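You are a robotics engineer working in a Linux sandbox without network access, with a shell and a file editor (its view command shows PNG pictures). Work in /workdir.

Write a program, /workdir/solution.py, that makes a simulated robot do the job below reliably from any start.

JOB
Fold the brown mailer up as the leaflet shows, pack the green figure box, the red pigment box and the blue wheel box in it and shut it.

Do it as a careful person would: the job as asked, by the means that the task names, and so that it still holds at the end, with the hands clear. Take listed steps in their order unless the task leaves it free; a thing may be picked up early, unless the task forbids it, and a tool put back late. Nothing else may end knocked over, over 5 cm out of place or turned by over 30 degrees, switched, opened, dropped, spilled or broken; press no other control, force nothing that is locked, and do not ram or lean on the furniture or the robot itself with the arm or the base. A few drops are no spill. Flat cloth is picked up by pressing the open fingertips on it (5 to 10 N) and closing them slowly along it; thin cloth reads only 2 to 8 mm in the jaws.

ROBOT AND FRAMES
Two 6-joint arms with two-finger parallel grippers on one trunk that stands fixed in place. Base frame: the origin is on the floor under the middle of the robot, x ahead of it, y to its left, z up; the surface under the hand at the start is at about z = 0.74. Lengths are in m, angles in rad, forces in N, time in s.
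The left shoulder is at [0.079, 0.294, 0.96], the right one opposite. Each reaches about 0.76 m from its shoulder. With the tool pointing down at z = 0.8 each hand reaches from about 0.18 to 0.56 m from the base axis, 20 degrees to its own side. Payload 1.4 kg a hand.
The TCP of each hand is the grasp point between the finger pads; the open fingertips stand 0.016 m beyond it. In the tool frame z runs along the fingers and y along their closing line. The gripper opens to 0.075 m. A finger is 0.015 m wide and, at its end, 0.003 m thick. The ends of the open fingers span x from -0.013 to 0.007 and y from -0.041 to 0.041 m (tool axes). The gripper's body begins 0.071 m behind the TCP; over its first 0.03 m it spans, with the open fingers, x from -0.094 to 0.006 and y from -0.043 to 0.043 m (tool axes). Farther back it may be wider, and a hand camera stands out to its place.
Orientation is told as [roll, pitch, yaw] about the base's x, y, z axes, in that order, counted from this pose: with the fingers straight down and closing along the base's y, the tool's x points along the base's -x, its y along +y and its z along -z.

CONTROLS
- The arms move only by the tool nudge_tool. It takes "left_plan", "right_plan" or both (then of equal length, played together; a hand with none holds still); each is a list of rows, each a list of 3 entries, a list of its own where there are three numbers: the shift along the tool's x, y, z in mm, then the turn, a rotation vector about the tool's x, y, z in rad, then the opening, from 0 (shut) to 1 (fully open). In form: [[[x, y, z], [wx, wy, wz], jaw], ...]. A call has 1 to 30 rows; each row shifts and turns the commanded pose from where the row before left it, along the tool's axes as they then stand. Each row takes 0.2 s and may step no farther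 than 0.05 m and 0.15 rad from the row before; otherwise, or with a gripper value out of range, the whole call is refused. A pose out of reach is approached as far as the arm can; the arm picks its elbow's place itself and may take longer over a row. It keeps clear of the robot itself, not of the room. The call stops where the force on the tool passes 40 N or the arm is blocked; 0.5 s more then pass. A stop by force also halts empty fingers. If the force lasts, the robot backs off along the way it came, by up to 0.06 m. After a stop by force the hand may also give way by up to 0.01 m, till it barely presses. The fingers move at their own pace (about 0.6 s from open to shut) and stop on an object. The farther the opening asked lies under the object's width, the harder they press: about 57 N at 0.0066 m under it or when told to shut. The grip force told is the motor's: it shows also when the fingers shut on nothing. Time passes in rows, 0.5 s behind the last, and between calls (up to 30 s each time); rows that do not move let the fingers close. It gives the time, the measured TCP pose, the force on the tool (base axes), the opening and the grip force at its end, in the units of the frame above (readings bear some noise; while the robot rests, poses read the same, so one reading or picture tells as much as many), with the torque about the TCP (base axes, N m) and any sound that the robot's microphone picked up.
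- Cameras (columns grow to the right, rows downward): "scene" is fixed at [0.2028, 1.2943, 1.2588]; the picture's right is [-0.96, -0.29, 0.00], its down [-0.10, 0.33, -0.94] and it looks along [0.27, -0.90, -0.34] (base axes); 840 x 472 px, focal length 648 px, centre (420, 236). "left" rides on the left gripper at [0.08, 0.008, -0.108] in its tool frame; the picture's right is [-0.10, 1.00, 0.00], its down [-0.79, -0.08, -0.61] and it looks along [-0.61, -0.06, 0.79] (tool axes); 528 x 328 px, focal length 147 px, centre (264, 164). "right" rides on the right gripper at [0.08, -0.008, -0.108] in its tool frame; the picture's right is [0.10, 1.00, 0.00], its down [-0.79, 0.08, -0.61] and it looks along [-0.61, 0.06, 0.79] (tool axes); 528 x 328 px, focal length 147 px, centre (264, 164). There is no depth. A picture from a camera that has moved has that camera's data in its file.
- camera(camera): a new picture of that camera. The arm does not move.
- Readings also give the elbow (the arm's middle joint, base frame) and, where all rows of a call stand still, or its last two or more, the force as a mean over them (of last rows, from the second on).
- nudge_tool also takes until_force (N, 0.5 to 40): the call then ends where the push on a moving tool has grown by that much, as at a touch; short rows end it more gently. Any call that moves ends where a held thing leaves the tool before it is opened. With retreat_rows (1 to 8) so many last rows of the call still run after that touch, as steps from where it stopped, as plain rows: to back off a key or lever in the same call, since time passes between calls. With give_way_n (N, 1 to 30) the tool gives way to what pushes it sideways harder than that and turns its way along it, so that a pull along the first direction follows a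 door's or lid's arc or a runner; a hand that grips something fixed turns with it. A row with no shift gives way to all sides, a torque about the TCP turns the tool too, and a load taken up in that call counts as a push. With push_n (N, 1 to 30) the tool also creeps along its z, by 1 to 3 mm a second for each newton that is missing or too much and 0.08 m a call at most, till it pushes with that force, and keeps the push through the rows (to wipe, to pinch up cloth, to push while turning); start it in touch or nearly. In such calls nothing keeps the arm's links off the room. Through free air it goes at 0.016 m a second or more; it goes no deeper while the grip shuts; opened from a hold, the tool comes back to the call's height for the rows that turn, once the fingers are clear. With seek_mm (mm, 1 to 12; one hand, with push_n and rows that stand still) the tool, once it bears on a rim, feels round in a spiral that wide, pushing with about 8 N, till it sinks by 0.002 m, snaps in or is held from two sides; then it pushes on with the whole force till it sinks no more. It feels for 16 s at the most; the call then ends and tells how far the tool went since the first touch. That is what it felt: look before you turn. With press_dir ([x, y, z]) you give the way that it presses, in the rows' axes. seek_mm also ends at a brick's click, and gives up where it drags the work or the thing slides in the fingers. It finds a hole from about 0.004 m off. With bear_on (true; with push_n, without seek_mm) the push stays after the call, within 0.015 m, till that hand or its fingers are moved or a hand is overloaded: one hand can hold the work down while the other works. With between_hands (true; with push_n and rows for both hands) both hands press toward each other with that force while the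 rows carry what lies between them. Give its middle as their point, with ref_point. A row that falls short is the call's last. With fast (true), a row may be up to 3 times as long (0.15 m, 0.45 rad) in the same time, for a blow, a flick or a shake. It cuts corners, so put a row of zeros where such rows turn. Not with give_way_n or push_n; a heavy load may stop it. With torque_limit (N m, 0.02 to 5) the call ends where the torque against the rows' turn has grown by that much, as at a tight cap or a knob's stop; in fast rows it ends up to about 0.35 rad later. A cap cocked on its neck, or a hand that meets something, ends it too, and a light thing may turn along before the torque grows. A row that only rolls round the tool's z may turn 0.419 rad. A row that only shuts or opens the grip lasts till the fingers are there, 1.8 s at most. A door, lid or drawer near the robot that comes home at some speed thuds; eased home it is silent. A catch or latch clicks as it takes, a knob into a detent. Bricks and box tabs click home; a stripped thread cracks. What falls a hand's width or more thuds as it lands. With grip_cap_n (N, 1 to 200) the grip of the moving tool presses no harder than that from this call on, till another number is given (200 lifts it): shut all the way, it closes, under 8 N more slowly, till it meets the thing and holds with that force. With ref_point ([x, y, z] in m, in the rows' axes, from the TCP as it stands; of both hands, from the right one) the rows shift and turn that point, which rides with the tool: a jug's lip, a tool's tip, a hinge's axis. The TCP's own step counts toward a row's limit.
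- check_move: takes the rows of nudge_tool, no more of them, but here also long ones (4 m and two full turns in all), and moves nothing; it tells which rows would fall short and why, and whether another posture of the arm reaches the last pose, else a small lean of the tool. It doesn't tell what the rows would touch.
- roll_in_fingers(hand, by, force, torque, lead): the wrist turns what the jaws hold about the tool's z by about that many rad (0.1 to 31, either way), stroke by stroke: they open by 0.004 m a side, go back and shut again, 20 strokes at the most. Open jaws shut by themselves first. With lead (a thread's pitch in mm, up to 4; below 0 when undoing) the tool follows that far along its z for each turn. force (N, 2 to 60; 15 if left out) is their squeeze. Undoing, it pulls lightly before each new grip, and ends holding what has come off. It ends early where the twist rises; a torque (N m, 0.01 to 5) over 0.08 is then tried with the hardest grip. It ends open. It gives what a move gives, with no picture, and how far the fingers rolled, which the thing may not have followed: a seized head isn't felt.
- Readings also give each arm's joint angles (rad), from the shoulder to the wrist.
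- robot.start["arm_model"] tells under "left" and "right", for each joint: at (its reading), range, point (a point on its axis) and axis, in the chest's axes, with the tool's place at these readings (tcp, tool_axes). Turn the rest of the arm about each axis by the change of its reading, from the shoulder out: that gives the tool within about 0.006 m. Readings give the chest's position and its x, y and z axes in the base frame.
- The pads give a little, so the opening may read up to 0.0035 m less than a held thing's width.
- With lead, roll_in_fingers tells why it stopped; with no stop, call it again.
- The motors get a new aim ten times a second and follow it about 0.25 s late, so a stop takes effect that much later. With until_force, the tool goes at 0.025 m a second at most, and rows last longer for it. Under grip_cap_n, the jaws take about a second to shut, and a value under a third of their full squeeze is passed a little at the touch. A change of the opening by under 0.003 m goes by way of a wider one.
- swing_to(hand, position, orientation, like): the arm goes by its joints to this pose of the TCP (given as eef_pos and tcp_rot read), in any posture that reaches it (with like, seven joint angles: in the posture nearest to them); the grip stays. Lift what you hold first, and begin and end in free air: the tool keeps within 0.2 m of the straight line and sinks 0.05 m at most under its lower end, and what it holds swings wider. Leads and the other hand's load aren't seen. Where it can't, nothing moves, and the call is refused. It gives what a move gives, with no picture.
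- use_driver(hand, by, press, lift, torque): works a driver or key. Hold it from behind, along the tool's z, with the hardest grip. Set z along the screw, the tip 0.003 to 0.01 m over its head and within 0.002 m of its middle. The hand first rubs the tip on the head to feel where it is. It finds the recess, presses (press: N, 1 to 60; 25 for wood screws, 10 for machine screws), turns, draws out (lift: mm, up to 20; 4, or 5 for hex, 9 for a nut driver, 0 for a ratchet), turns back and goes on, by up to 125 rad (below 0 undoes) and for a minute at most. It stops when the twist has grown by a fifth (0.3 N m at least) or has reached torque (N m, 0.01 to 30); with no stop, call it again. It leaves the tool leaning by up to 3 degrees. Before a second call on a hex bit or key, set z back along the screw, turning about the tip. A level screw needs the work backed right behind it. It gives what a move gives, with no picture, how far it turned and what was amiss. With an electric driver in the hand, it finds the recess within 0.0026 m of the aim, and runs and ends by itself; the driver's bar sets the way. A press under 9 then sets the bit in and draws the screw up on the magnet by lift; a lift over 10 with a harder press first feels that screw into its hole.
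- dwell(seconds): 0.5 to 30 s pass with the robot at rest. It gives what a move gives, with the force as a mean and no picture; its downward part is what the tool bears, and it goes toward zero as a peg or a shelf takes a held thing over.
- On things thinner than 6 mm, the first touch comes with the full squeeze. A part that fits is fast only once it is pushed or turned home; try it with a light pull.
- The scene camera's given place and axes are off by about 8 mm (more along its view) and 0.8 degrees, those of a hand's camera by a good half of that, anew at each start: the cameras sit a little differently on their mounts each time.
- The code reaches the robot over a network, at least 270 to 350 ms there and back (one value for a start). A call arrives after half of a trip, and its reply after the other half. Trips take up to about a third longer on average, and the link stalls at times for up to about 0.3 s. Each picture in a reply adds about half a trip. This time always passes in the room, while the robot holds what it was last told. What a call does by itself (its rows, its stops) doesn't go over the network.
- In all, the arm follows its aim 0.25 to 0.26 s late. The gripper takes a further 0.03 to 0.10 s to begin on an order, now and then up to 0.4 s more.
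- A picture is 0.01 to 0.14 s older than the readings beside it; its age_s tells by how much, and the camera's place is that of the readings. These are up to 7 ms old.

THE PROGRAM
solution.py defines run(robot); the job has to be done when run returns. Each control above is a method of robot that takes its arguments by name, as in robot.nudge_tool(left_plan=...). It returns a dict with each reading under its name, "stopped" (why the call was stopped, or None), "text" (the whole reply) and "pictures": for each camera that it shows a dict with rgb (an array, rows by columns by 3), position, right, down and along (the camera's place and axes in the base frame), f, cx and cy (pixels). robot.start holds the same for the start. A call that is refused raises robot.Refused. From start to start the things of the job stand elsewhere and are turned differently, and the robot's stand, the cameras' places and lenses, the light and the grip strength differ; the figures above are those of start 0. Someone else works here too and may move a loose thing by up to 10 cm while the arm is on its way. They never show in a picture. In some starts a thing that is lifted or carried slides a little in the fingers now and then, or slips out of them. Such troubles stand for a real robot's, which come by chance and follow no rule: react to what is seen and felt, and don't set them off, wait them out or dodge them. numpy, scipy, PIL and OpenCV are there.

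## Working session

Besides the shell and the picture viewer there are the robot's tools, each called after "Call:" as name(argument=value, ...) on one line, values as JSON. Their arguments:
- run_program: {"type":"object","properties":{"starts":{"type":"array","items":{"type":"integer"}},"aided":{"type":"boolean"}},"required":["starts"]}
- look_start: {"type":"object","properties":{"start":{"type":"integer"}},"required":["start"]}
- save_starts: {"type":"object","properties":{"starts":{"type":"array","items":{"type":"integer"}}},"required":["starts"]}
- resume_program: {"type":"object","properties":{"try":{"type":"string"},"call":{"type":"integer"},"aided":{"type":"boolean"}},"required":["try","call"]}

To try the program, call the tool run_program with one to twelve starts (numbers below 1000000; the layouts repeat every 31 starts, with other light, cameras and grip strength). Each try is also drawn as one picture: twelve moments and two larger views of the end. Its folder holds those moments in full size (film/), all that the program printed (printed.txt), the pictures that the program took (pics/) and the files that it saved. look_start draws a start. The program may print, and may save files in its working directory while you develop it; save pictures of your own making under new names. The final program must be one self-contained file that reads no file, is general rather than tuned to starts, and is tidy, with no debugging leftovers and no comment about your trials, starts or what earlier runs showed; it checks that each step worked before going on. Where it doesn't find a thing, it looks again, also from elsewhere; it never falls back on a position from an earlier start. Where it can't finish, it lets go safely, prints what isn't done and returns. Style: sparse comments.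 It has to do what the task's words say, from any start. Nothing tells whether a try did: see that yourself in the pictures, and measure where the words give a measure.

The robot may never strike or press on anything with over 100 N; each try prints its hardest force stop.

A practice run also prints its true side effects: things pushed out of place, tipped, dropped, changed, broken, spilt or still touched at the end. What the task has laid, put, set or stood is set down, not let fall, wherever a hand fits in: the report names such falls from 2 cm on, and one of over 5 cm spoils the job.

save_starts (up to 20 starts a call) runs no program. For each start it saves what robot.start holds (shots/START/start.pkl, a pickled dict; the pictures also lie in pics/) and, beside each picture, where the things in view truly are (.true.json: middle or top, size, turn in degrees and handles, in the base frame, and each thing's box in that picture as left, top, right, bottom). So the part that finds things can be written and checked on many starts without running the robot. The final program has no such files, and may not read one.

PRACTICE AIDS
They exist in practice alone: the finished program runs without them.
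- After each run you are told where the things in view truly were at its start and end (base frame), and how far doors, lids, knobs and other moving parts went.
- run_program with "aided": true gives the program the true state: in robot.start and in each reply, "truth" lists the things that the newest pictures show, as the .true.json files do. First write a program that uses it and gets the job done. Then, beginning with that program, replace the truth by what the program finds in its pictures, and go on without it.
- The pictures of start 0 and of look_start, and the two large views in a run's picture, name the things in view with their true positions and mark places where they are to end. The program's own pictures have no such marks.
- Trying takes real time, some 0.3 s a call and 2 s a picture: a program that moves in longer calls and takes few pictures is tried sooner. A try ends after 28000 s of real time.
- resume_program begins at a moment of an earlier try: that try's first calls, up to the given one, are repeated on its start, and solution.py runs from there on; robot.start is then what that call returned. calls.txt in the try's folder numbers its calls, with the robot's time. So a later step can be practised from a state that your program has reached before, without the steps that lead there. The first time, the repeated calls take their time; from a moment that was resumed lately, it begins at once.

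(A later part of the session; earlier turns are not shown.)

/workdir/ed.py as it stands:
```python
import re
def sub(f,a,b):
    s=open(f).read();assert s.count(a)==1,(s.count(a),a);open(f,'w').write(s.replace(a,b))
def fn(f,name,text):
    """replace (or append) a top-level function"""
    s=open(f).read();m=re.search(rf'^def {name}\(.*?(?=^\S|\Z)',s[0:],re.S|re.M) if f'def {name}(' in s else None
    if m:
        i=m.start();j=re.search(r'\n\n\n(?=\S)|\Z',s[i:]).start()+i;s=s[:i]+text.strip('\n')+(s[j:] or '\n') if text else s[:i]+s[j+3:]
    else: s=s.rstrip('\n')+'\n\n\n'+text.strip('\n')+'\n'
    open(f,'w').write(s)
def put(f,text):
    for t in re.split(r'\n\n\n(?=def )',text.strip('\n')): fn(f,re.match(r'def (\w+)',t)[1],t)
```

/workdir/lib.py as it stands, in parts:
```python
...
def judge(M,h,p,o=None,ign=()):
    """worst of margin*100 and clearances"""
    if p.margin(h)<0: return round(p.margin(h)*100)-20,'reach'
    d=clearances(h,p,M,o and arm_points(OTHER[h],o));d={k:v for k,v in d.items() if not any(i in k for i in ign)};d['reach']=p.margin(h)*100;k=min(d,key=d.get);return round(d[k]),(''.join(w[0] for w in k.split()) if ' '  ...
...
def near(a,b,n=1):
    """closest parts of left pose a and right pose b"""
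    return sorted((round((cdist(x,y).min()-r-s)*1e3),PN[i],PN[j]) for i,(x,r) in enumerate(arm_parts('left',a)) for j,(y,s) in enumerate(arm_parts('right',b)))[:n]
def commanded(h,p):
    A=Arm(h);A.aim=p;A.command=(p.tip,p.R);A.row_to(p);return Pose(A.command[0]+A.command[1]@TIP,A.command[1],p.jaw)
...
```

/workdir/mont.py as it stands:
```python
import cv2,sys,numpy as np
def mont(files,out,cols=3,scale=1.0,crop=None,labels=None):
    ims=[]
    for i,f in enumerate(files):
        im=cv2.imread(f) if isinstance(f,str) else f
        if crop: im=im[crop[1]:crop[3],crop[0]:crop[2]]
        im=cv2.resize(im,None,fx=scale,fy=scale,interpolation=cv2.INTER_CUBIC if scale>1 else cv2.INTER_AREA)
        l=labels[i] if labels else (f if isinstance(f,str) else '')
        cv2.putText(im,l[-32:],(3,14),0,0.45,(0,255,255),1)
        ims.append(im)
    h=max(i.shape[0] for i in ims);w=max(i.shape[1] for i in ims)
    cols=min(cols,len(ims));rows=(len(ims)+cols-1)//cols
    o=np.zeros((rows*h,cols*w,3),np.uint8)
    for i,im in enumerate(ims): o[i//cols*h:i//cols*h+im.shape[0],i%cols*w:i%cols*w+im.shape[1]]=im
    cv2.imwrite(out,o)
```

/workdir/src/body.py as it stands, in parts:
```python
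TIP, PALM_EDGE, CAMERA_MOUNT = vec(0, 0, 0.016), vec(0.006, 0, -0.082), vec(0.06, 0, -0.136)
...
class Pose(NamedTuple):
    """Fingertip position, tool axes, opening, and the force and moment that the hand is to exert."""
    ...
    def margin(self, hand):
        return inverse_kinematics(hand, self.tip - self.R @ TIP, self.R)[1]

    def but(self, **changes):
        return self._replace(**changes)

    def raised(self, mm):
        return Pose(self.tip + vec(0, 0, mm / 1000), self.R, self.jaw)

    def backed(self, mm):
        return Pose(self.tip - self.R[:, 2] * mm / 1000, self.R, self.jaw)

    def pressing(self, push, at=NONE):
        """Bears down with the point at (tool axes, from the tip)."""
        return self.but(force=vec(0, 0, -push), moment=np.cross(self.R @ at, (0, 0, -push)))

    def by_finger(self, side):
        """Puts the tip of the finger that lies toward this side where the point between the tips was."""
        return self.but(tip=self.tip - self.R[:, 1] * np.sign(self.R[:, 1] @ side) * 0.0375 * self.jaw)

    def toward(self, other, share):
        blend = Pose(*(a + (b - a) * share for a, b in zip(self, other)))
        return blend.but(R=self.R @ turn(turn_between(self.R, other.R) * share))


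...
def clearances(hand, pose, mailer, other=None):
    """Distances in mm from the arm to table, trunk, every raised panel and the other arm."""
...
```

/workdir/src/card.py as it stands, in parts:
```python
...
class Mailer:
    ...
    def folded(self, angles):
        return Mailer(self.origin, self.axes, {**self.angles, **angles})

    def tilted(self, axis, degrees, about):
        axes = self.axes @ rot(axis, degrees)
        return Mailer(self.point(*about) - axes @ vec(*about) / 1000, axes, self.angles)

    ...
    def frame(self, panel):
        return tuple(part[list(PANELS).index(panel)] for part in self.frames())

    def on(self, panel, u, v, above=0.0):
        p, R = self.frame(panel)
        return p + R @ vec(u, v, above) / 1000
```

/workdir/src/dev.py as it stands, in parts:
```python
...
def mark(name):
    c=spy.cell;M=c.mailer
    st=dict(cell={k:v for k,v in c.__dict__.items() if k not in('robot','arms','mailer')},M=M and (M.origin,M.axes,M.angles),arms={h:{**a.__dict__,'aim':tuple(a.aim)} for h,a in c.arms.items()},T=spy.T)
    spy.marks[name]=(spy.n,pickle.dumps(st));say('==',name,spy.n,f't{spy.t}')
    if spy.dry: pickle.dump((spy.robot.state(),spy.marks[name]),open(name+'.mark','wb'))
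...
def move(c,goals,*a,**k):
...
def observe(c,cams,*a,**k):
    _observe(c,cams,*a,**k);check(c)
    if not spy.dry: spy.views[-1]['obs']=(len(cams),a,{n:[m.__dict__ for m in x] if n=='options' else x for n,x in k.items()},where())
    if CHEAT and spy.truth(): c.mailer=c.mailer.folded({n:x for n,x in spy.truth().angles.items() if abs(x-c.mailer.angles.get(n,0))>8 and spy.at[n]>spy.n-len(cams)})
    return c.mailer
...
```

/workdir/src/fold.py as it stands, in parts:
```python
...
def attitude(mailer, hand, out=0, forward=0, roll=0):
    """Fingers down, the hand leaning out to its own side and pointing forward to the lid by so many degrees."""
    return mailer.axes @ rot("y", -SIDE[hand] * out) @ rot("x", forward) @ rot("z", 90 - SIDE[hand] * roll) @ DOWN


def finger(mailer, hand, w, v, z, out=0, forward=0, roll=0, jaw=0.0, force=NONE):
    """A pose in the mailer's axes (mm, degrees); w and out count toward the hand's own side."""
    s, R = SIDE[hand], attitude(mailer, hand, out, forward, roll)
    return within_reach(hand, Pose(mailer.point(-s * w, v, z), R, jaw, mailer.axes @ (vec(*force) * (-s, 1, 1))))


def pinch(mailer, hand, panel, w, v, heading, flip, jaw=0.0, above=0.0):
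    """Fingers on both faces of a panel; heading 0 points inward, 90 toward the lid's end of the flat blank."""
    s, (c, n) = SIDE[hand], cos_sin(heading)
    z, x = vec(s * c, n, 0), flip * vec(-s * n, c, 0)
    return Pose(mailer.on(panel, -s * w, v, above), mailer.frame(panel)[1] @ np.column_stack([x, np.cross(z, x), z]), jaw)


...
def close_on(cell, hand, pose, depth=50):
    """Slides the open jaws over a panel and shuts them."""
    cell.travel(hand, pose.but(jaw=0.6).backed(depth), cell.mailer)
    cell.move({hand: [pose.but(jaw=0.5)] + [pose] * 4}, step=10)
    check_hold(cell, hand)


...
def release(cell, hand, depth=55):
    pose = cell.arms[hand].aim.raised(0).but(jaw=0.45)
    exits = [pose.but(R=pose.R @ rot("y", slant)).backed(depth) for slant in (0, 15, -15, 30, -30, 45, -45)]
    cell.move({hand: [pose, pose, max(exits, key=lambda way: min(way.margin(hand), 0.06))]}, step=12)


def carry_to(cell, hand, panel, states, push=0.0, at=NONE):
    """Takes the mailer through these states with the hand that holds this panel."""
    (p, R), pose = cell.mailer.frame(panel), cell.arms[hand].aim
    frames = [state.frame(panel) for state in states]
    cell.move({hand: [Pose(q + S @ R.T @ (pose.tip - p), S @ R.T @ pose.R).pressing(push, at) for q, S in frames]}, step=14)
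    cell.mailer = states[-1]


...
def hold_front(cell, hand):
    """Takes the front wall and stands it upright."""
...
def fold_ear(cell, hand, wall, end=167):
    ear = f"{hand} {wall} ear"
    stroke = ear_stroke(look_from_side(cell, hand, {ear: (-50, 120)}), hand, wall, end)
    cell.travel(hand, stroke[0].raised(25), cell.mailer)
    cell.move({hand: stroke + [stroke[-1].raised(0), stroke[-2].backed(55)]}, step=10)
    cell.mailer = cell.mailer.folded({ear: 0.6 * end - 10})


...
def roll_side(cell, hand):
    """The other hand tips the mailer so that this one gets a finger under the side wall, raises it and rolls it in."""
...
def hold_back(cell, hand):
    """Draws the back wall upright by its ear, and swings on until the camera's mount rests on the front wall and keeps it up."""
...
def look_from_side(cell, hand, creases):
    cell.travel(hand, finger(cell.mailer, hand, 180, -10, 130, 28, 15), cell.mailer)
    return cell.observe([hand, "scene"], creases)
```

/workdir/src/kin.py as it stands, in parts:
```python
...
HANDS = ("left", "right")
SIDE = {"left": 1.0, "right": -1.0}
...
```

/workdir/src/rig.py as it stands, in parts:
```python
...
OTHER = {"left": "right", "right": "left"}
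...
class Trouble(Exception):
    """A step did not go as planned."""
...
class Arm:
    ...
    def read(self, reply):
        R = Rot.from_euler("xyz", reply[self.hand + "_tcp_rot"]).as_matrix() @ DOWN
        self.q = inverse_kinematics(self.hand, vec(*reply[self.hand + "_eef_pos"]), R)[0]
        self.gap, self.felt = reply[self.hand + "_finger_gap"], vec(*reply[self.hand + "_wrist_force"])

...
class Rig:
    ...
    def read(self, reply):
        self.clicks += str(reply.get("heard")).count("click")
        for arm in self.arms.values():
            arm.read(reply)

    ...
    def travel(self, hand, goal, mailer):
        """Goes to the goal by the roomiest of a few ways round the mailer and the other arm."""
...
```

```bash
cd /workdir
python - <<'E'
from ed import *
put('src/fold.py','''def hold_back(cell):
    """Draws the back wall upright by its half-folded left ear."""
    ear = "left back ear"
    mailer = look_from_side(cell, "left", {"back wall": (45, 95), ear: (20, 120)})
    close_on(cell, "left", pinch(mailer, "left", ear, 114, 84, -35, -1), 70)
    carry_to(cell, "left", ear, [mailer.folded({"back wall": 91, ear: 50})], 12, 0.3 * CAMERA_MOUNT)


def hook_front(cell):
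    """Swings the held ear in until the camera's mount rests on the front wall: one hand then keeps both walls up."""
    mailer, ear = cell.mailer, "left back ear"
    carry_to(cell, "left", ear, [mailer.folded({"back wall": wall, ear: angle}) for wall, angle in ((63, 50), (63, 88), (76, 100), (86, 118))])
    carry_to(cell, "left", ear, [mailer.folded({"back wall": 91, ear: 119})], 12, 0.7 * CAMERA_MOUNT)


def side_stroke(mailer, hand):
    """The open hand's way: the inner finger lifts the side wall and rolls it in, the outer one backs it."""
    s, inner, poses = SIDE[hand], f"{hand} inner wall", []
    for outer, top, bend, reach, out, gap, push in (
            (12, 0, 0, 52, 45, 10, 0), (35, 0, 0, 52, 48, 40, 1), (60, 3, 3, 46, 50, 70, 1), (88, 6, 6, 38, 50, 75, 1.5),
            (90, 25, 10, 38, 45, 75, 3), (90, 48, 15, 39, 35, 75, 3.5), (90, 68, 22, 41, 24, 70, 3.5),
            (90, 82, 38, 45, 12, 58, 3), (90, 90, 55, 50, 4, 43, 2), (90, 88, 72, 54, 0, 28, 0), (90, 74, 106, 51, 0, 9, 0)):
        state = mailer.folded({f"{hand} outer wall": outer, f"{hand} wall top": top, inner: bend})
        pose = Pose(state.on(inner, -s * (183 + reach), -32, -2), attitude(mailer, hand, out, 8), gap / 75, state.frame(inner)[1][:, 2] * push)
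        poses.append(pose.by_finger(s * mailer.axes[:, 0]))
    return poses


def seat_side(cell, hand):
    """Loosens the jaws while they bear down, so that the tabs find their slots."""
    pose = cell.arms[hand].aim.pressing(4)
    cell.move({hand: [pose] + [pose.but(jaw=gap / 75) for gap in np.linspace(9, 16, 8)]})
''')
E
cat > /tmp/a.py <<'E'
exec(open('/workdir/lib.py').read())
M,A=state('068','e');M=M.folded({'left front ear':0,'right front ear':90,'right back ear':90})
o=pinch(M,'right','front wall',73,-117,40,1,.45)
for w,e in ((64,55),(91,50),(63,50),(63,62),(63,75),(63,88),(69,94),(76,100),(81,109),(86,118),(91,119)):
    m=M.folded({'back wall':w,'left back ear':e});p=pinch(m,'left','left back ear',114,84,-35,-1)
    d=clearances('left',p,m)
    print(w,e,round(p.margin('left'),2),near(p,o),{''.join(x[0] for x in k.split()):round(v) for k,v in d.items() if v<16 and k!='left back ear'})
cmd=commanded('left',p.pressing(12,.7*CAMERA_MOUNT))
for h in HANDS: print([(judge(m,h,g,ign=('ear','table')),near(p,g)[0][0],near(cmd,g)[0][0]) for g in side_stroke(m,h)])
E
python /tmp/a.py
```

```text
64 55 1.13 [(180, 'palm', 'f4')] {'bw': 11}
91 50 0.82 [(153, 'palm', 'f4')] {'t': 11, 'bw': 11}
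63 50 1.04 [(184, 'palm', 'f4')] {'bw': 11}
63 62 1.24 [(175, 'palm', 'f4')] {'bw': 11}
63 75 1.33 [(158, 'palm', 'f4')] {'bw': 11}
63 88 1.27 [(141, 'palm', 'f4')] {'bw': 11}
69 94 1.26 [(121, 'motor', 'f4')] {'fw': 10, 'bw': 11, 'lfe': 13}
76 100 1.11 [(99, 'motor', 'f4')] {'fw': 15, 'bw': 11}
81 109 0.93 [(72, 'motor', 'f4')] {'fw': 10, 'bw': 10}
86 118 0.77 [(45, 'motor', 'f4')] {'fw': 1, 'bw': 9, 'l': 14}
91 119 0.71 [(37, 'motor', 'f4')] {'t': 10, 'fw': 3, 'bw': 9, 'l': 13}
[((74, 'reach'), -26, -41), ((69, 'reach'), -36, -45), ((65, 'reach'), -50, -59), ((51, 'fw'), -70, -66), ((41, 'fw'), -77, -58), ((35, 'fw'), -60, -65), ((26, 'fw'), -52, -50), ((22, 'fw'), -39, -29), ((20, 'fw'), -38, -29), ((18, 'fw'), -39, -27), ((18, 'fw'), -36, -28)]
[((75, 'reach'), 227, 237), ((70, 'reach'), 210, 200), ((67, 'fw'), 150, 141), ((44, 'rlw'), 93, 80), ((35, 'rlw'), 77, 64), ((29, 'rlw'), 57, 52), ((23, 'rlw'), 44, 36), ((21, 'rlw'), 42, 29), ((18, 'rlw'), 21, 29), ((16, 'rlw'), 9, 30), ((17, 'rlw'), 17, 38)]
```

```bash
cd /workdir && cat > seq1 <<'E'
spy.quiet=1;hold_front(c,"left");fold_ear(c,"right","front");release(c,"left");hold_front(c,"right");fold_ear(c,"left","back",120);mark("e");hold_back(c);release(c,"right");fold_ear(c,"right","back");mark("h");hold_front(c,"right");hook_front(c);release(c,"right");mark("i");spy.quiet=0;roll_side(c,"right");mark("u");seat_side(c,"right")
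E
./x "$(cat seq1)" -r 055:f
```

```text
resume 055_start21 192
```

Call:
resume_program(try="055_start21", call=192, aided=true)

```text
start 21: the program ran to its end; ended at 514 s after 21 calls; force stops 0; side effects: none; picture: runs/069_start21/film.png
truly, at the start (base frame, m): brown mailer middle [0.433, 0.253, 0.741], turned -86.0 degrees; green figure box middle [0.36, -0.09, 0.748], turned -18.0 degrees; brown mailer inside top [0.437, 0.253, 0.743], turned -86.0 degrees; red pigment box middle [0.724, -0.081, 0.748], turned 67.0 degrees; blue wheel box middle [0.598, -0.004, 0.748], turned -85.0 degrees; brown mailer front wall middle [0.335, 0.246, 0.741], turned to 0.0 degrees (shut 90.0, open 0.0); brown mailer left front ear middle [0.327, 0.373, 0.741], turned to -0.0 degrees (shut 90.0, open 0.0); brown mailer right front ear middle [0.346, 0.118, 0.741], turned to -0.0 degrees (shut 90.0, open 0.0); brown mailer left outer wall middle [0.423, 0.392, 0.741], turned to 0.0 degrees (shut 90.0, open 0.0); brown mailer right outer wall middle [0.443, 0.113, 0.741], turned to 0.0 degrees (shut 90.0, open 0.0); brown mailer left wall top middle [0.42, 0.432, 0.741], turned to 0.0 degrees (shut 90.0, open 0.0); brown mailer back wall middle [0.531, 0.26, 0.741], turned to -0.0 degrees (shut 90.0, open 0.0); brown mailer right wall top middle [0.446, 0.073, 0.741], turned to 0.0 degrees (shut 90.0, open 0.0); brown mailer right inner wall middle [0.449, 0.034, 0.741], turned to 0.0 degrees (shut 90.0, open 0.0); brown mailer left inner wall middle [0.417, 0.471, 0.741], turned to 0.0 degrees (shut 90.0, open 0.0); brown mailer left back ear middle [0.52, 0.387, 0.741], turned to 0.0 degrees (shut 90.0, open 0.0)
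truly, at the end (base frame, m): brown mailer middle [0.492, 0.035, 0.742], turned -99.0 degrees; green figure box middle [0.351, -0.327, 0.748], turned 0.0 degrees; brown mailer inside top [0.496, 0.034, 0.744], turned -99.0 degrees; red pigment box middle [0.57, -0.326, 0.748], turned 0.0 degrees; blue wheel box middle [0.459, -0.326, 0.748], turned -2.0 degrees; brown mailer right front ear middle [0.407, -0.052, 0.785], turned to 91.8 degrees (shut 90.0, open 0.0); brown mailer left front ear middle [0.424, 0.175, 0.764], turned to 0.4 degrees (shut 90.0, open 0.0); brown mailer front wall middle [0.404, 0.049, 0.765], turned to 40.6 degrees (shut 90.0, open 0.0); brown mailer right outer wall middle [0.47, -0.104, 0.742], turned to 0.1 degrees (shut 90.0, open 0.0); brown mailer left outer wall middle [0.513, 0.173, 0.742], turned to 0.0 degrees (shut 90.0, open 0.0); brown mailer right inner wall middle [0.458, -0.182, 0.742], turned to -0.0 degrees (shut 90.0, open 0.0); brown mailer left wall top middle [0.52, 0.212, 0.742], turned to 0.1 degrees (shut 90.0, open 0.0); brown mailer left inner wall middle [0.526, 0.251, 0.742], turned to -0.1 degrees (shut 90.0, open 0.0); brown mailer right back ear middle [0.555, -0.104, 0.771], turned to -11.5 degrees (shut 90.0, open 0.0); brown mailer left back ear middle [0.594, 0.147, 0.771], turned to -11.3 degrees (shut 90.0, open 0.0); brown mailer back wall middle [0.571, 0.022, 0.775], turned to 59.5 degrees (shut 90.0, open 0.0)
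truly, parts that move: brown mailer front wall turns from 90 (shut) to 0 (open) degrees: 0 at the start, 0 to 87.1 on the way, 40.6 at the end; brown mailer left front ear turns from 90 (shut) to 0 (open) degrees: -0 at the start, -0 to 0.4 on the way, 0.4 at the end; brown mailer right front ear turns from 90 (shut) to 0 (open) degrees: -0 at the start, -0 to 168.8 on the way, 91.8 at the end; brown mailer left outer wall turns from 90 (shut) to 0 (open) degrees: 0 at the start, 0 to 0.5 on the way, 0 at the end; brown mailer right outer wall turns from 90 (shut) to 0 (open) degrees: 0 at the start, 0 to 0.1 on the way, 0.1 at the end; brown mailer left wall top turns from 90 (shut) to 0 (open) degrees: 0 at the start, 0 to 0.1 on the way, 0.1 at the end; brown mailer back wall turns from 90 (shut) to 0 (open) degrees: -0 at the start, -0 to 59.5 on the way, 59.5 at the end; brown mailer right wall top turns from 90 (shut) to 0 (open) degrees: 0 at the start, 0 to 0 on the way, -0 at the end
```

```bash
cd /workdir && ./lg 70
```

```text
# runs/069_start21
start fw:53 bw:58 lbe:-12 rbe:-12 l:-30 rlw:11 M:449,20,-93,1
 est-true -1.5,8.9,-0.2 s0.90
close_on L-74,-93,45 e-1,3,1 F0,-0,0 g2.4 fw:51
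carry_to L-74,-60,56 e-1,3,-1 F-1,-1,4 g2.4 fw:87 M:451,17,-93,1
 est-true -0.3,4.0,0.5 s0.94
fold_ear R83,-58,89 e-1,-0,0 F-0,0,1 rfe:92
release L-122,-70,93 e0,-1,1 F0,-0,-1 g34 fw:53 M:463,14,-97,1
 est-true -0.2,3.2,0.1 s0.87
close_on R71,-93,48 e-2,2,2 F0,0,1 fw:41 M:492,35,-99,1
TROUBLE the right hand has no hold of the card ['main:1252', 'hold_front:1080']
== end 213 t513.6
```

```bash
cd /workdir && cat > /tmp/a.py <<'E'
exec(open('/workdir/lib.py').read())
M,A=state('068','e');m=M.folded({'left front ear':0,'right front ear':92,'right back ear':90,'back wall':91,'left back ear':119})
p=pinch(m,'left','left back ear',114,84,-35,-1);cmd=commanded('left',p.pressing(12,.7*CAMERA_MOUNT))
for w,v,h in ((73,-117,40),(65,-104,62),(70,-112,62),(66,-112,55),(60,-112,50),(55,-112,45),(50,-112,40),(74,-112,68)):
    g=pinch(m,'right','front wall',w,v,h,1,.45);print(w,v,h,near(p,g),near(cmd,g),round(clearances('right',g,m)['right front ear']))
E
python /tmp/a.py
```

```text
73 -117 40 [(37, 'motor', 'f4')] [(37, 'motor', 'f4')] 3
65 -104 62 [(3, 'motor', 'palm')] [(-9, 'motor', 'palm')] 13
70 -112 62 [(3, 'motor', 'palm')] [(-7, 'motor', 'f4')] 12
66 -112 55 [(10, 'motor', 'palm')] [(1, 'motor', 'f4')] 11
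60 -112 50 [(12, 'motor', 'palm')] [(4, 'motor', 'f4')] 13
55 -112 45 [(16, 'motor', 'f4')] [(9, 'motor', 'f4')] 12
50 -112 40 [(20, 'motor', 'f4')] [(14, 'motor', 'f4')] 13
74 -112 68 [(-3, 'motor', 'palm')] [(-12, 'motor', 'palm')] 11
```

```bash
cd /workdir && cat >> /tmp/a.py <<'E'
print()
for w,v,h in ((45,-114,32),(35,-114,26),(40,-116,26),(25,-116,20),(56,-114,38)):
    g=pinch(m,'right','front wall',w,v,h,1,.45);m0=m.folded({'front wall':50});print(w,v,h,near(p,g),near(cmd,g),round(clearances('right',g,m)['right front ear']),judge(m0,'right',pinch(m0,'right','front wall',w,v,h,1,.6),ign=('front',)))
for w,v,h in ((125,-108,90),(128,-108,100),(125,-108,75),(130,-108,60)):
    g=pinch(m,'right','right front ear',w,v,h,-1,.45);g0=pinch(m0,'right','right front ear',w,v,h,-1,.6);print(w,v,h,(g.R[:,0]@m.axes),near(p,g),near(cmd,g),judge(m,'right',g,ign=('ear',)),judge(m0,'right',g0,ign=('ear',)),judge(m0,'right',g0.backed(50),ign=('ear',)))
E
python /tmp/a.py | tail -9
```

```text
45 -114 32 [(28, 'motor', 'f4')] [(25, 'motor', 'f4')] 9 (15, 'table')
35 -114 26 [(30, 'motor', 'f4')] [(27, 'motor', 'f4')] 8 (1, 'table')
40 -116 26 [(33, 'motor', 'f4')] [(32, 'motor', 'f4')] 7 (3, 'table')
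25 -116 20 [(24, 'cam', 'f1')] [(28, 'motor', 'f4')] 5 (-10, 'table')
56 -114 38 [(27, 'motor', 'f4')] [(24, 'motor', 'f4')] 8 (22, 'table')
125 -108 90 [ 0. -1. -0.] [(29, 'motor', 'motor')] [(29, 'motor', 'palm')] (18, 'fw') (18, 'fw') (30, 'fw')
128 -108 100 [ 0.  -1.  -0.2] [(19, 'motor', 'motor')] [(29, 'motor', 'palm')] (17, 'fw') (17, 'fw') (21, 'trunk')
125 -108 75 [ 0.  -1.   0.2] [(42, 'motor', 'palm')] [(30, 'motor', 'palm')] (-11, 'tf') (19, 'fw') (39, 'fw')
130 -108 60 [ 0.  -0.9  0.5] [(47, 'motor', 'cam')] [(39, 'motor', 'palm')] (-67, 'reach') (24, 'fw') (53, 'fw')
```

```bash
cd /workdir && python - <<'E'
from ed import *
put('src/fold.py','''def hold_front(cell, hand, panel="front wall"):
    """Takes the front wall, or its folded ear, and stands the wall upright."""
    spot = (65, -104, 62, 1) if panel == "front wall" else (126, -106, 90, -1)
    cell.travel(hand, pinch(cell.mailer, hand, panel, *spot, 0.5).backed(70), cell.mailer)
    mailer = cell.observe([hand, "scene"], {"front wall": (35, 95)})
    close_on(cell, hand, pinch(mailer, hand, panel, *spot))
    carry_to(cell, hand, panel, [mailer.folded({"front wall": 88})], push=6)


def release_front(cell, hand):
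    carry_to(cell, hand, "front wall", [cell.mailer.folded({"front wall": 58})], push=2)
    release(cell, hand)
''')
E
cat > seq1 <<'E'
spy.quiet=1;hold_front(c,"left");fold_ear(c,"right","front");release_front(c,"left");hold_front(c,"right");fold_ear(c,"left","back",120);mark("e");hold_back(c);release_front(c,"right");fold_ear(c,"right","back");mark("h");hold_front(c,"right","right front ear");hook_front(c);release(c,"right");mark("i");spy.quiet=0;roll_side(c,"right");mark("u");seat_side(c,"right")
E
./x "$(cat seq1)" -r 055:f
```

```text
resume 055_start21 192
```

Call:
resume_program(try="055_start21", call=192, aided=true)

```text
start 21: the program ran to its end; ended at 581 s after 48 calls; force stops 0; side effects: mailer left back ear is still touched; picture: runs/070_start21/film.png
truly, at the start (base frame, m): brown mailer middle [0.433, 0.253, 0.741], turned -86.0 degrees; green figure box middle [0.36, -0.09, 0.748], turned -18.0 degrees; brown mailer inside top [0.437, 0.253, 0.743], turned -86.0 degrees; red pigment box middle [0.724, -0.081, 0.748], turned 67.0 degrees; blue wheel box middle [0.598, -0.004, 0.748], turned -85.0 degrees; brown mailer front wall middle [0.335, 0.246, 0.741], turned to 0.0 degrees (shut 90.0, open 0.0); brown mailer left front ear middle [0.327, 0.373, 0.741], turned to -0.0 degrees (shut 90.0, open 0.0); brown mailer right front ear middle [0.346, 0.118, 0.741], turned to -0.0 degrees (shut 90.0, open 0.0); brown mailer left outer wall middle [0.423, 0.392, 0.741], turned to 0.0 degrees (shut 90.0, open 0.0); brown mailer right outer wall middle [0.443, 0.113, 0.741], turned to 0.0 degrees (shut 90.0, open 0.0); brown mailer left wall top middle [0.42, 0.432, 0.741], turned to 0.0 degrees (shut 90.0,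 open 0.0); brown mailer back wall middle [0.531, 0.26, 0.741], turned to -0.0 degrees (shut 90.0, open 0.0); brown mailer right wall top middle [0.446, 0.073, 0.741], turned to 0.0 degrees (shut 90.0, open 0.0); brown mailer right inner wall middle [0.449, 0.034, 0.741], turned to 0.0 degrees (shut 90.0, open 0.0); brown mailer left inner wall middle [0.417, 0.471, 0.741], turned to 0.0 degrees (shut 90.0, open 0.0); brown mailer left back ear middle [0.52, 0.387, 0.741], turned to 0.0 degrees (shut 90.0, open 0.0)
truly, at the end (base frame, m): brown mailer middle [0.425, 0.045, 0.742], turned -110.0 degrees; green figure box middle [0.351, -0.327, 0.748], turned 0.0 degrees; brown mailer inside top [0.429, 0.044, 0.743], turned -110.0 degrees; red pigment box middle [0.57, -0.326, 0.748], turned 0.0 degrees; blue wheel box middle [0.459, -0.326, 0.748], turned -2.0 degrees; brown mailer left back ear middle [0.496, 0.137, 0.776], turned to 67.6 degrees (shut 90.0, open 0.0); brown mailer right front ear middle [0.334, -0.027, 0.786], turned to 90.8 degrees (shut 90.0, open 0.0); brown mailer left outer wall middle [0.473, 0.177, 0.742], turned to 0.4 degrees (shut 90.0, open 0.0); brown mailer right outer wall middle [0.377, -0.086, 0.742], turned to 0.0 degrees (shut 90.0, open 0.0); brown mailer left wall top middle [0.487, 0.214, 0.742], turned to 0.1 degrees (shut 90.0, open 0.0); brown mailer right wall top middle [0.363, -0.124, 0.742], turned to -0.0 degrees (shut 90.0, open 0.0); brown mailer left lid wing middle [0.544, 0.129, 0.87], turned to 0.1 degrees (shut 90.0, open 0.0); brown mailer right back ear middle [0.444, -0.097, 0.777], turned to -13.0 degrees (shut 90.0, open 0.0); brown mailer back wall middle [0.482, 0.024, 0.778], turned to 91.5 degrees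 (shut 90.0, open 0.0); brown mailer right inner wall middle [0.35, -0.161, 0.742], turned to -0.0 degrees (shut 90.0, open 0.0); brown mailer left inner wall middle [0.5, 0.251, 0.742], turned to -0.1 degrees (shut 90.0, open 0.0)
truly, parts that move: brown mailer front wall turns from 90 (shut) to 0 (open) degrees: 0 at the start, 0 to 88 on the way, 53.4 at the end; brown mailer left front ear turns from 90 (shut) to 0 (open) degrees: -0 at the start, -0 to 0.4 on the way, 0.3 at the end; brown mailer right front ear turns from 90 (shut) to 0 (open) degrees: -0 at the start, -0 to 168.7 on the way, 90.8 at the end; brown mailer left outer wall turns from 90 (shut) to 0 (open) degrees: 0 at the start, 0 to 0.5 on the way, 0.4 at the end; brown mailer right outer wall turns from 90 (shut) to 0 (open) degrees: 0 at the start, -0.1 to 0.1 on the way, 0 at the end; brown mailer left wall top turns from 90 (shut) to 0 (open) degrees: 0 at the start, 0 to 0.1 on the way, 0.1 at the end; brown mailer back wall turns from 90 (shut) to 0 (open) degrees: -0 at the start, -0 to 91.5 on the way, 91.5 at the end; brown mailer right wall top turns from 90 (shut) to 0 (open) degrees: 0 at the start, 0 to 0 on the way, -0 at the end
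```

```bash
cd /workdir && ./lg 70
```

```text
# runs/070_start21
start fw:53 bw:58 lbe:-12 rbe:-12 l:-30 rlw:11 M:449,20,-93,1
 est-true 0.7,5.4,0.3 bw+4 s0.94
carry_to L-66,-62,43 e-1,1,-1 F-1,-1,4 g2.1 fw:88 M:450,18,-93,1
 est-true 0.3,4.4,-0.0 s0.92
fold_ear R83,-56,88 e-1,1,-0 F-1,1,-0 rfe:92
carry_to L-67,-85,37 e0,0,0 F0,1,1 g2.1 fw:58 rbe:-15 M:448,19,-94,1
release L-92,-112,79 e1,-1,2 F1,1,-1 g34 fw:53
 est-true -0.5,3.9,0.4 rbe+4 s0.93
close_on R64,-86,35 e-1,3,0 F0,0,0 g2.1 fw:51
carry_to R64,-61,43 e-1,2,-1 F-0,0,4 g2.1 fw:88 rbe:-13
 est-true -0.8,3.7,-0.1 lwt+3 s0.91
fold_ear L-115,-10,92 e0,1,1 F-0,1,-0 bw:67 lbe:56
== e 221 t534.4
 est-true 0.9,5.5,0.4 lwt+3 s0.92
carry_to L-108,52,25 e1,2,2 F-1,0,11 g2.1 bw:91 lbe:50 rbe:-15
carry_to R64,-84,37 e-1,3,1 F-1,0,4 g2.1 fw:56
release R91,-114,76 e0,-0,-1 F0,-0,0 g34 fw:53
 est-true -1.8,4.3,0.6 lfe+4 liw-4 s0.86
fold_ear R81,3,90 e8,-1,-4 F-1,1,-0 lbe:67 rlw:101 M:426,45,-110,0
== h 235 t573.0
hold_front R99,-110,110 e-1,-0,1 F-0,1,-0 g37 rlw:60
 est-true 12.6,-15.6,11.0 lfe+8 low+5 liw-5 lbe-13 rlw-50 s0.40
TROUBLE the right hand has no hold of the card ['main:1255', 'hold_front:1078']
== end 240 t581.1
```

```bash
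cd /workdir && python - <<'E'
from ed import *
sub('src/fold.py','''    carry_to(cell, "left", ear, [mailer.folded({"back wall": 91, ear: 50})], 12, 0.3 * CAMERA_MOUNT)''','''    carry_to(cell, "left", ear, [mailer.folded({"back wall": wall, ear: angle}) for wall, angle in ((63, 70), (63, 88), (76, 97), (86, 100))])
    carry_to(cell, "left", ear, [mailer.folded({"back wall": 91, ear: 100})], 14, 0.5 * CAMERA_MOUNT)''')
sub('src/fold.py','((63, 50), (63, 88), (76, 100), (86, 118))','((82, 100), (84, 118))')
E
./x "$(cut -d'"' -f13- seq1 | sed 's/^.*mark("e");//;s/^e");//' | sed 's/^/spy.quiet=1;/')" -r 070:e; tail -1 solution.py
```

```text
resume 070_start21 221
    spy.quiet=1;hold_back(c);release_front(c,"right");fold_ear(c,"right","back");mark("h");hold_front(c,"right","right front ear");hook_front(c);release(c,"right");mark("i");spy.quiet=0;roll_side(c,"right");mark("u");seat_side(c,"right")
```

Call:
resume_program(try="070_start21", call=221, aided=true)

```text
start 21: the program ran to its end; ended at 619 s after 34 calls; force stops 0; side effects: mailer front is still touched; mailer left back ear is still touched; mailer right inner is still touched; picture: runs/071_start21/film.png
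truly, at the start (base frame, m): brown mailer middle [0.433, 0.253, 0.741], turned -86.0 degrees; green figure box middle [0.36, -0.09, 0.748], turned -18.0 degrees; brown mailer inside top [0.437, 0.253, 0.743], turned -86.0 degrees; red pigment box middle [0.724, -0.081, 0.748], turned 67.0 degrees; blue wheel box middle [0.598, -0.004, 0.748], turned -85.0 degrees; brown mailer front wall middle [0.335, 0.246, 0.741], turned to 0.0 degrees (shut 90.0, open 0.0); brown mailer left front ear middle [0.327, 0.373, 0.741], turned to -0.0 degrees (shut 90.0, open 0.0); brown mailer right front ear middle [0.346, 0.118, 0.741], turned to -0.0 degrees (shut 90.0, open 0.0); brown mailer left outer wall middle [0.423, 0.392, 0.741], turned to 0.0 degrees (shut 90.0, open 0.0); brown mailer right outer wall middle [0.443, 0.113, 0.741], turned to 0.0 degrees (shut 90.0, open 0.0); brown mailer left wall top middle [0.42, 0.432, 0.741], turned to 0.0 degrees (shut 90.0, open 0.0); brown mailer back wall middle [0.531, 0.26, 0.741], turned to -0.0 degrees (shut 90.0, open 0.0); brown mailer right wall top middle [0.446, 0.073, 0.741], turned to 0.0 degrees (shut 90.0, open 0.0); brown mailer right inner wall middle [0.449, 0.034, 0.741], turned to 0.0 degrees (shut 90.0, open 0.0); brown mailer left inner wall middle [0.417, 0.471, 0.741], turned to 0.0 degrees (shut 90.0, open 0.0); brown mailer left back ear middle [0.52, 0.387, 0.741], turned to 0.0 degrees (shut 90.0, open 0.0)
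truly, at the end (base frame, m): brown mailer middle [0.46, 0.021, 0.741], turned -89.0 degrees; green figure box middle [0.351, -0.327, 0.748], turned 0.0 degrees; brown mailer inside top [0.464, 0.021, 0.743], turned -89.0 degrees; red pigment box middle [0.57, -0.326, 0.748], turned 0.0 degrees; blue wheel box middle [0.459, -0.326, 0.748], turned -2.0 degrees; brown mailer left back ear middle [0.495, 0.109, 0.776], turned to 115.3 degrees (shut 90.0, open 0.0); brown mailer right front ear middle [0.423, -0.08, 0.78], turned to 89.6 degrees (shut 90.0, open 0.0); brown mailer right inner wall middle [0.462, -0.073, 0.782], turned to 110.6 degrees (shut 90.0, open 0.0); brown mailer right outer wall middle [0.462, -0.083, 0.778], turned to 89.8 degrees (shut 90.0, open 0.0); brown mailer right wall top middle [0.462, -0.08, 0.816], turned to 63.9 degrees (shut 90.0, open 0.0); brown mailer left outer wall middle [0.458, 0.161, 0.742], turned to 0.6 degrees (shut 90.0, open 0.0); brown mailer right back ear middle [0.495, -0.079, 0.776], turned to 89.6 degrees (shut 90.0, open 0.0); brown mailer back wall middle [0.521, 0.022, 0.778], turned to 91.2 degrees (shut 90.0, open 0.0); brown mailer front wall middle [0.394, 0.02, 0.777], turned to 82.7 degrees (shut 90.0, open 0.0); brown mailer left wall top middle [0.457, 0.201, 0.742], turned to 1.2 degrees (shut 90.0, open 0.0); brown mailer left front ear middle [0.393, 0.147, 0.776], turned to 0.5 degrees (shut 90.0, open 0.0)
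truly, parts that move: brown mailer front wall turns from 90 (shut) to 0 (open) degrees: 0 at the start, 0 to 88 on the way, 82.7 at the end; brown mailer left front ear turns from 90 (shut) to 0 (open) degrees: -0 at the start, -0 to 0.6 on the way, 0.5 at the end; brown mailer right front ear turns from 90 (shut) to 0 (open) degrees: -0 at the start, -0 to 168.7 on the way, 89.6 at the end; brown mailer left outer wall turns from 90 (shut) to 0 (open) degrees: 0 at the start, 0 to 2.3 on the way, 0.6 at the end; brown mailer right outer wall turns from 90 (shut) to 0 (open) degrees: 0 at the start, 0 to 90.1 on the way, 89.8 at the end; brown mailer left wall top turns from 90 (shut) to 0 (open) degrees: 0 at the start, 0 to 5.8 on the way, 1.2 at the end; brown mailer back wall turns from 90 (shut) to 0 (open) degrees: -0 at the start, -0 to 92.3 on the way, 91.2 at the end; brown mailer right wall top turns from 90 (shut) to 0 (open) degrees: 0 at the start, 0 to 67.6 on the way, 63.9 at the end
```

```bash
cd /workdir && ./lg 70
```

```text
# runs/071_start21
start fw:87 rfe:91 bw:67 lbe:56 rbe:-13 l:-30 rlw:11 M:448,19,-93,0
 est-true 1.0,5.5,0.4 liw-3 s0.93
carry_to L-96,47,26 e1,-3,1 F0,2,-1 g2.1 bw:85 lbe:99
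carry_to L-95,46,25 e2,-1,1 F-0,-4,13 g2.1 bw:92
carry_to R63,-79,41 e-2,8,5 F-2,6,8 g5.3 fw:65
release R92,-114,76 e1,-0,-0 F-1,1,-0 g33 fw:72
 est-true -1.9,5.3,0.7 lwt+3 liw-3 s0.87
fold_ear R73,4,93 e-0,1,-1 F-0,1,-0 rbe:90
== h 236 t576.0
 est-true -0.9,7.6,0.8 lwt+3 s0.84
carry_to R102,-39,47 e2,-2,0 F2,-2,4 g2.1 fw:86
carry_to L-90,51,26 e3,-2,0 F-1,-1,1 g2.1 bw:82 lbe:116
carry_to L-89,50,25 e4,-1,1 F2,-1,7 g2.1 bw:91 lbe:118
== i 245 t593.5
 est-true 0.3,4.4,-0.1 lwt+4 s0.88
carry_to L-98,51,33 e3,2,8 F4,-1,8 g2.1 fw:81 low:2 lwt:6 lbe:114 M:456,18,-91,9
roll_side R236,-32,-25 e4,0,-0 F1,0,-0 g28 row:7 rwt:4 riw:4 M:458,23,-90,8
roll_side L-92,51,23 e-1,2,1 F1,-1,10 g2.1 row:21 lwt:1 rwt:9 riw:8 M:460,21,-89,0
roll_side R101,-32,-13 e1,-0,4 F-0,0,2 g9.8 row:90 rwt:68 riw:112
== u 254 t615.3
seat_side R98,-32,25 e-1,-0,-1 F-0,-0,1 g16 rwt:64
== end 255 t618.9
```

```bash
cd /workdir
python - <<'E'
from ed import *
put('src/fold.py','''def hook_front(cell):
    """Swings the held ear in until the camera's mount rests on the front wall: one hand then keeps both walls up."""
    hold_front(cell, "right", "right front ear")
    mailer, ear = cell.mailer, "left back ear"
    carry_to(cell, "left", ear, [mailer.folded({"back wall": wall, ear: angle}) for wall, angle in ((82, 100), (84, 120))])
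    carry_to(cell, "left", ear, [mailer.folded({"back wall": 91, ear: 121})], 14, 0.65 * CAMERA_MOUNT)
    release(cell, "right")


def side_stroke(mailer, hand):
    """The open hand's way: the inner finger lifts the side wall and rolls it in, the outer one backs it."""
    s, inner, poses = SIDE[hand], f"{hand} inner wall", []
    for outer, top, bend, reach, out, forward, gap, push in (
            (12, 0, 0, 52, 45, 0, 10, 0), (35, 0, 0, 52, 48, 5, 40, 1), (60, 3, 3, 46, 50, 15, 70, 1), (88, 6, 6, 38, 50, 28, 75, 1.5),
            (90, 25, 10, 38, 45, 36, 75, 3), (90, 48, 15, 39, 35, 42, 75, 3.5), (90, 68, 22, 41, 24, 46, 70, 3.5),
            (90, 82, 38, 42, 12, 46, 58, 3), (90, 90, 55, 42, 4, 46, 43, 2), (90, 88, 72, 42, 0, 46, 28, 0), (90, 74, 106, 39, 0, 46, 10, 0)):
        state = mailer.folded({f"{hand} outer wall": outer, f"{hand} wall top": top, inner: bend})
        pose = Pose(state.on(inner, -s * (183 + reach), 10, -2), attitude(mailer, hand, out, forward), gap / 75, state.frame(inner)[1][:, 2] * push)
        poses.append(pose.by_finger(s * mailer.axes[:, 0]))
    return poses


def raise_side(cell, hand):
    """The other hand tips the mailer so that this one gets a finger under the side wall and bends it up."""
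    holder, s = OTHER[hand], SIDE[hand]
    mailer = look_from_side(cell, hand, {f"{hand} back ear": (30, 130), f"{hand} front ear": (30, 130)})
    stroke, holding = side_stroke(mailer, hand), cell.arms[holder].aim
    cell.travel(hand, stroke[0].but(tip=stroke[0].tip + mailer.axes @ (-0.04 * s, 0, 0.02)), mailer)
    carry_to(cell, holder, "base", [mailer.tilted("y", 13 * s, (103 * s, 0, 0))], 8, 0.4 * CAMERA_MOUNT)
    cell.move({hand: [stroke[0], stroke[0].toward(stroke[1], 0.6)]}, step=10)
    cell.move({holder: holding}, step=10)
    cell.mailer = mailer.folded({f"{hand} outer wall": 30})
    cell.move({hand: [stroke[1], stroke[2].toward(stroke[3], 0.3), stroke[1], stroke[0].toward(stroke[1], 0.6).backed(45)]}, step=14)


def roll_side(cell, hand):
    mailer = look_from_side(cell, hand, {f"{hand} outer wall": (10, 60)})
    stroke = side_stroke(mailer, hand)
    under = stroke[0].toward(stroke[1], 0.4)
    cell.travel(hand, under.backed(45), mailer)
    cell.move({hand: [under] + stroke[1:] + stroke[-1:]}, step=7)
    cell.mailer = mailer.folded({f"{hand} {panel}": 90 for panel in ("outer wall", "wall top", "inner wall", "front ear", "back ear")})


def seat_side(cell, hand):
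    """Presses the tabs of the rolled wall into their slots with the palm."""
    pose = cell.arms[hand].aim.raised(-6)
    cell.move({hand: [pose.pressing(push, PALM_EDGE) for push in (6, 18, 18)]}, step=4)
    cell.move({hand: [pose.pressing(18, PALM_EDGE).but(jaw=0.2)] * 3})
''')
E
cat > /tmp/a.py <<'E'
exec(open('/workdir/lib.py').read())
M,A=state('071','i');m=M.folded({'left back ear':121});p=pinch(m,'left','left back ear',114,84,-35,-1)
cmd=commanded('left',p.pressing(14,.65*CAMERA_MOUNT))
for h in HANDS: print([(*judge(m,h,g,ign=('ear','table')),near(p,g)[0][0],near(cmd,g)[0][0]) for g in side_stroke(m,h)])
g=side_stroke(m,'right')[-1].raised(-6).pressing(18,PALM_EDGE);print(near(cmd,commanded('right',g)),clearances('right',commanded('right',g),m)['trunk'])
E
python /tmp/a.py
./x 'spy.quiet=1;raise_side(c,"right");hook_front(c);mark("i");spy.quiet=0;roll_side(c,"right");mark("u");seat_side(c,"right")' -r 071:h
```

```text
[(41, 'reach', -47, -65), (52, 'reach', -54, -70), (65, 'reach', -58, -62), (62, 'llw', -58, -69), (54, 'lid', -57, -76), (42, 'fw', -67, -73), (33, 'fw', -67, -68), (25, 'fw', -59, -54), (20, 'fw', -68, -50), (18, 'fw', -76, -58), (19, 'fw', -74, -55)]
[(75, 'reach', 236, 234), (70, 'reach', 207, 196), (55, 'rlw', 146, 139), (50, 'rlw', 89, 77), (54, 'lid', 68, 60), (42, 'fw', 51, 41), (33, 'fw', 39, 29), (25, 'fw', 34, 26), (20, 'fw', 17, 27), (18, 'fw', 6, 22), (19, 'fw', 11, 27)]
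[(22, 'motor', 'motor')] 92.81123252159028
resume 071_start21 236
```

Call:
resume_program(try="071_start21", call=236, aided=true)

```text
start 21: the program ran to its end; ended at 639 s after 27 calls; force stops 0; side effects: mailer front is still touched; mailer left back ear is still touched; mailer right side is still touched; mailer right roll is still touched; picture: runs/072_start21/film.png
truly, at the start (base frame, m): brown mailer middle [0.433, 0.253, 0.741], turned -86.0 degrees; green figure box middle [0.36, -0.09, 0.748], turned -18.0 degrees; brown mailer inside top [0.437, 0.253, 0.743], turned -86.0 degrees; red pigment box middle [0.724, -0.081, 0.748], turned 67.0 degrees; blue wheel box middle [0.598, -0.004, 0.748], turned -85.0 degrees; brown mailer front wall middle [0.335, 0.246, 0.741], turned to 0.0 degrees (shut 90.0, open 0.0); brown mailer left front ear middle [0.327, 0.373, 0.741], turned to -0.0 degrees (shut 90.0, open 0.0); brown mailer right front ear middle [0.346, 0.118, 0.741], turned to -0.0 degrees (shut 90.0, open 0.0); brown mailer left outer wall middle [0.423, 0.392, 0.741], turned to 0.0 degrees (shut 90.0, open 0.0); brown mailer right outer wall middle [0.443, 0.113, 0.741], turned to 0.0 degrees (shut 90.0, open 0.0); brown mailer left wall top middle [0.42, 0.432, 0.741], turned to 0.0 degrees (shut 90.0, open 0.0); brown mailer back wall middle [0.531, 0.26, 0.741], turned to -0.0 degrees (shut 90.0, open 0.0); brown mailer right wall top middle [0.446, 0.073, 0.741], turned to 0.0 degrees (shut 90.0, open 0.0); brown mailer right inner wall middle [0.449, 0.034, 0.741], turned to 0.0 degrees (shut 90.0, open 0.0); brown mailer left inner wall middle [0.417, 0.471, 0.741], turned to 0.0 degrees (shut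 90.0, open 0.0); brown mailer left back ear middle [0.52, 0.387, 0.741], turned to 0.0 degrees (shut 90.0, open 0.0)
truly, at the end (base frame, m): brown mailer middle [0.457, 0.019, 0.741], turned -89.0 degrees; green figure box middle [0.351, -0.327, 0.748], turned 0.0 degrees; red pigment box middle [0.57, -0.326, 0.748], turned 0.0 degrees; blue wheel box middle [0.459, -0.326, 0.748], turned -2.0 degrees; brown mailer right inner wall middle [0.458, -0.078, 0.779], turned to 96.2 degrees (shut 90.0, open 0.0); brown mailer left back ear middle [0.493, 0.105, 0.776], turned to 120.1 degrees (shut 90.0, open 0.0); brown mailer right outer wall middle [0.459, -0.085, 0.778], turned to 89.7 degrees (shut 90.0, open 0.0); brown mailer right back ear middle [0.492, -0.081, 0.776], turned to 89.6 degrees (shut 90.0, open 0.0); brown mailer right front ear middle [0.423, -0.082, 0.778], turned to 89.6 degrees (shut 90.0, open 0.0); brown mailer left outer wall middle [0.456, 0.159, 0.742], turned to 0.5 degrees (shut 90.0, open 0.0); brown mailer back wall middle [0.518, 0.019, 0.778], turned to 90.9 degrees (shut 90.0, open 0.0); brown mailer left wall top middle [0.455, 0.198, 0.742], turned to 1.1 degrees (shut 90.0, open 0.0); brown mailer left front ear middle [0.393, 0.145, 0.777], turned to 0.3 degrees (shut 90.0, open 0.0); brown mailer left lid wing middle [0.546, 0.139, 0.867], turned to 0.1 degrees (shut 90.0, open 0.0); brown mailer front wall middle [0.394, 0.018, 0.778], turned to 87.7 degrees (shut 90.0, open 0.0); brown mailer right lid wing middle [0.545, -0.099, 0.869], turned to 8.5 degrees (shut 90.0, open 0.0)
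truly, parts that move: brown mailer front wall turns from 90 (shut) to 0 (open) degrees: 0 at the start, 0 to 87.7 on the way, 87.7 at the end; brown mailer left front ear turns from 90 (shut) to 0 (open) degrees: -0 at the start, -0 to 0.4 on the way, 0.3 at the end; brown mailer right front ear turns from 90 (shut) to 0 (open) degrees: -0 at the start, -0 to 91.3 on the way, 89.6 at the end; brown mailer left outer wall turns from 90 (shut) to 0 (open) degrees: 0 at the start, 0 to 2.2 on the way, 0.5 at the end; brown mailer right outer wall turns from 90 (shut) to 0 (open) degrees: 0 at the start, 0 to 89.9 on the way, 89.7 at the end; brown mailer left wall top turns from 90 (shut) to 0 (open) degrees: 0 at the start, 0 to 6 on the way, 1.1 at the end; brown mailer back wall turns from 90 (shut) to 0 (open) degrees: -0 at the start, -0 to 92.3 on the way, 90.9 at the end; brown mailer right wall top turns from 90 (shut) to 0 (open) degrees: 0 at the start, 0 to 83.2 on the way, 83.2 at the end
```

```bash
cd /workdir && ./lg 70
```

```text
# runs/072_start21
start fw:72 rfe:91 bw:92 lbe:101 rbe:90 l:-30 rlw:11 M:448,18,-94,0
 est-true -0.1,3.5,0.7 lwt+4 liw-3 s0.87
carry_to L-103,50,33 e3,3,9 F2,-1,7 g2.1 low:2 lwt:6 lbe:96 M:455,18,-92,9
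raise_side R234,12,-32 e2,2,-1 F2,1,-0 g28 row:7 rwt:4 riw:4 M:457,20,-91,9
raise_side L-94,51,23 e2,4,1 F2,-1,13 g2.1 row:20 lwt:1 rwt:9 riw:9 M:458,18,-91,0
raise_side R262,6,76 e-0,-1,-0 F0,-1,1 g28 rwt:1 riw:1
hold_front R101,-71,118 e1,-1,-1 F0,-0,0 g37 row:26
 est-true -0.4,5.0,-0.3 lwt+4 s0.83
carry_to R100,-40,45 e1,-3,-2 F1,-2,6 g2.1 fw:87
carry_to L-92,45,26 e-3,-2,-0 F-0,-1,1 g2.1 rfe:89 bw:83 lbe:118 M:457,19,-89,0
carry_to L-91,45,25 e-2,1,1 F1,-1,11 g2.1 bw:92 lbe:120
== i 253 t613.3
 est-true -0.9,2.9,-0.2 lwt+5 s0.88
 TXT stopped in row 15 (right hand): the held thing left the tool; the commanded pose is now the measured one
 TXT stopped in row 3 (right hand): the held thing left the tool; the commanded pose is now the measured one
roll_side L-92,50,25 e-2,1,1 F1,-2,10 g2.1 R96,23,51 e-4,13,13 F1,2,3 g10 row:90 rwt:69 riw:110 rlw:8
roll_side L-92,50,25 e-2,1,1 F1,-2,10 g2.1 R96,23,51 e-4,13,13 F1,2,3 g10 
roll_side R96,23,51 e-4,13,13 F1,2,3 g10 
== u 261 t634.9
seat_side R95,15,31 e-5,5,-0 F-2,1,15 g9.8 rwt:76 riw:103
 TXT heard: click, click
seat_side R93,14,30 e-7,4,-2 F-0,1,15 g15 rwt:83 riw:96
== end 263 t638.9
```

```bash
cd /workdir
python - <<'E'
from ed import *
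put('src/fold.py','''def hold_side(cell, hand):
    """Grips a finished side wall and holds the mailer down by it."""
    mailer = look_from_side(cell, hand, {})
    pose = finger(mailer, hand, 100, 0, 42, 0, 30)
    close_on(cell, hand, pose, 60, 9)
    cell.move({hand: pose.pressing(10)})


def close_on(cell, hand, pose, depth=50, thickness=3):
    """Slides the open jaws over a panel and shuts them."""
    cell.travel(hand, pose.but(jaw=0.6).backed(depth), cell.mailer)
    cell.move({hand: [pose.but(jaw=0.5)] + [pose] * 4}, step=10)
    check_hold(cell, hand, thickness)


def check_hold(cell, hand, thickness=3):
    if abs(cell.arms[hand].gap * 1000 - thickness) > 2.2:
        raise Trouble(f"the {hand} hand has no hold of the card")
''')
E
./x 'spy.quiet=1;release(c,"right",70);release(c,"left");rest(c,["left"]);hold_side(c,"right");mark("r");fold_ear(c,"left","front");fold_ear(c,"left","back");mark("s");raise_side(c,"left");spy.quiet=0;roll_side(c,"left");seat_side(c,"left");release(c,"left",70);release(c,"right",70);rest(c);c.observe(["left","right","scene"])' -r 072:end
```

```text
resume 072_start21 263
```

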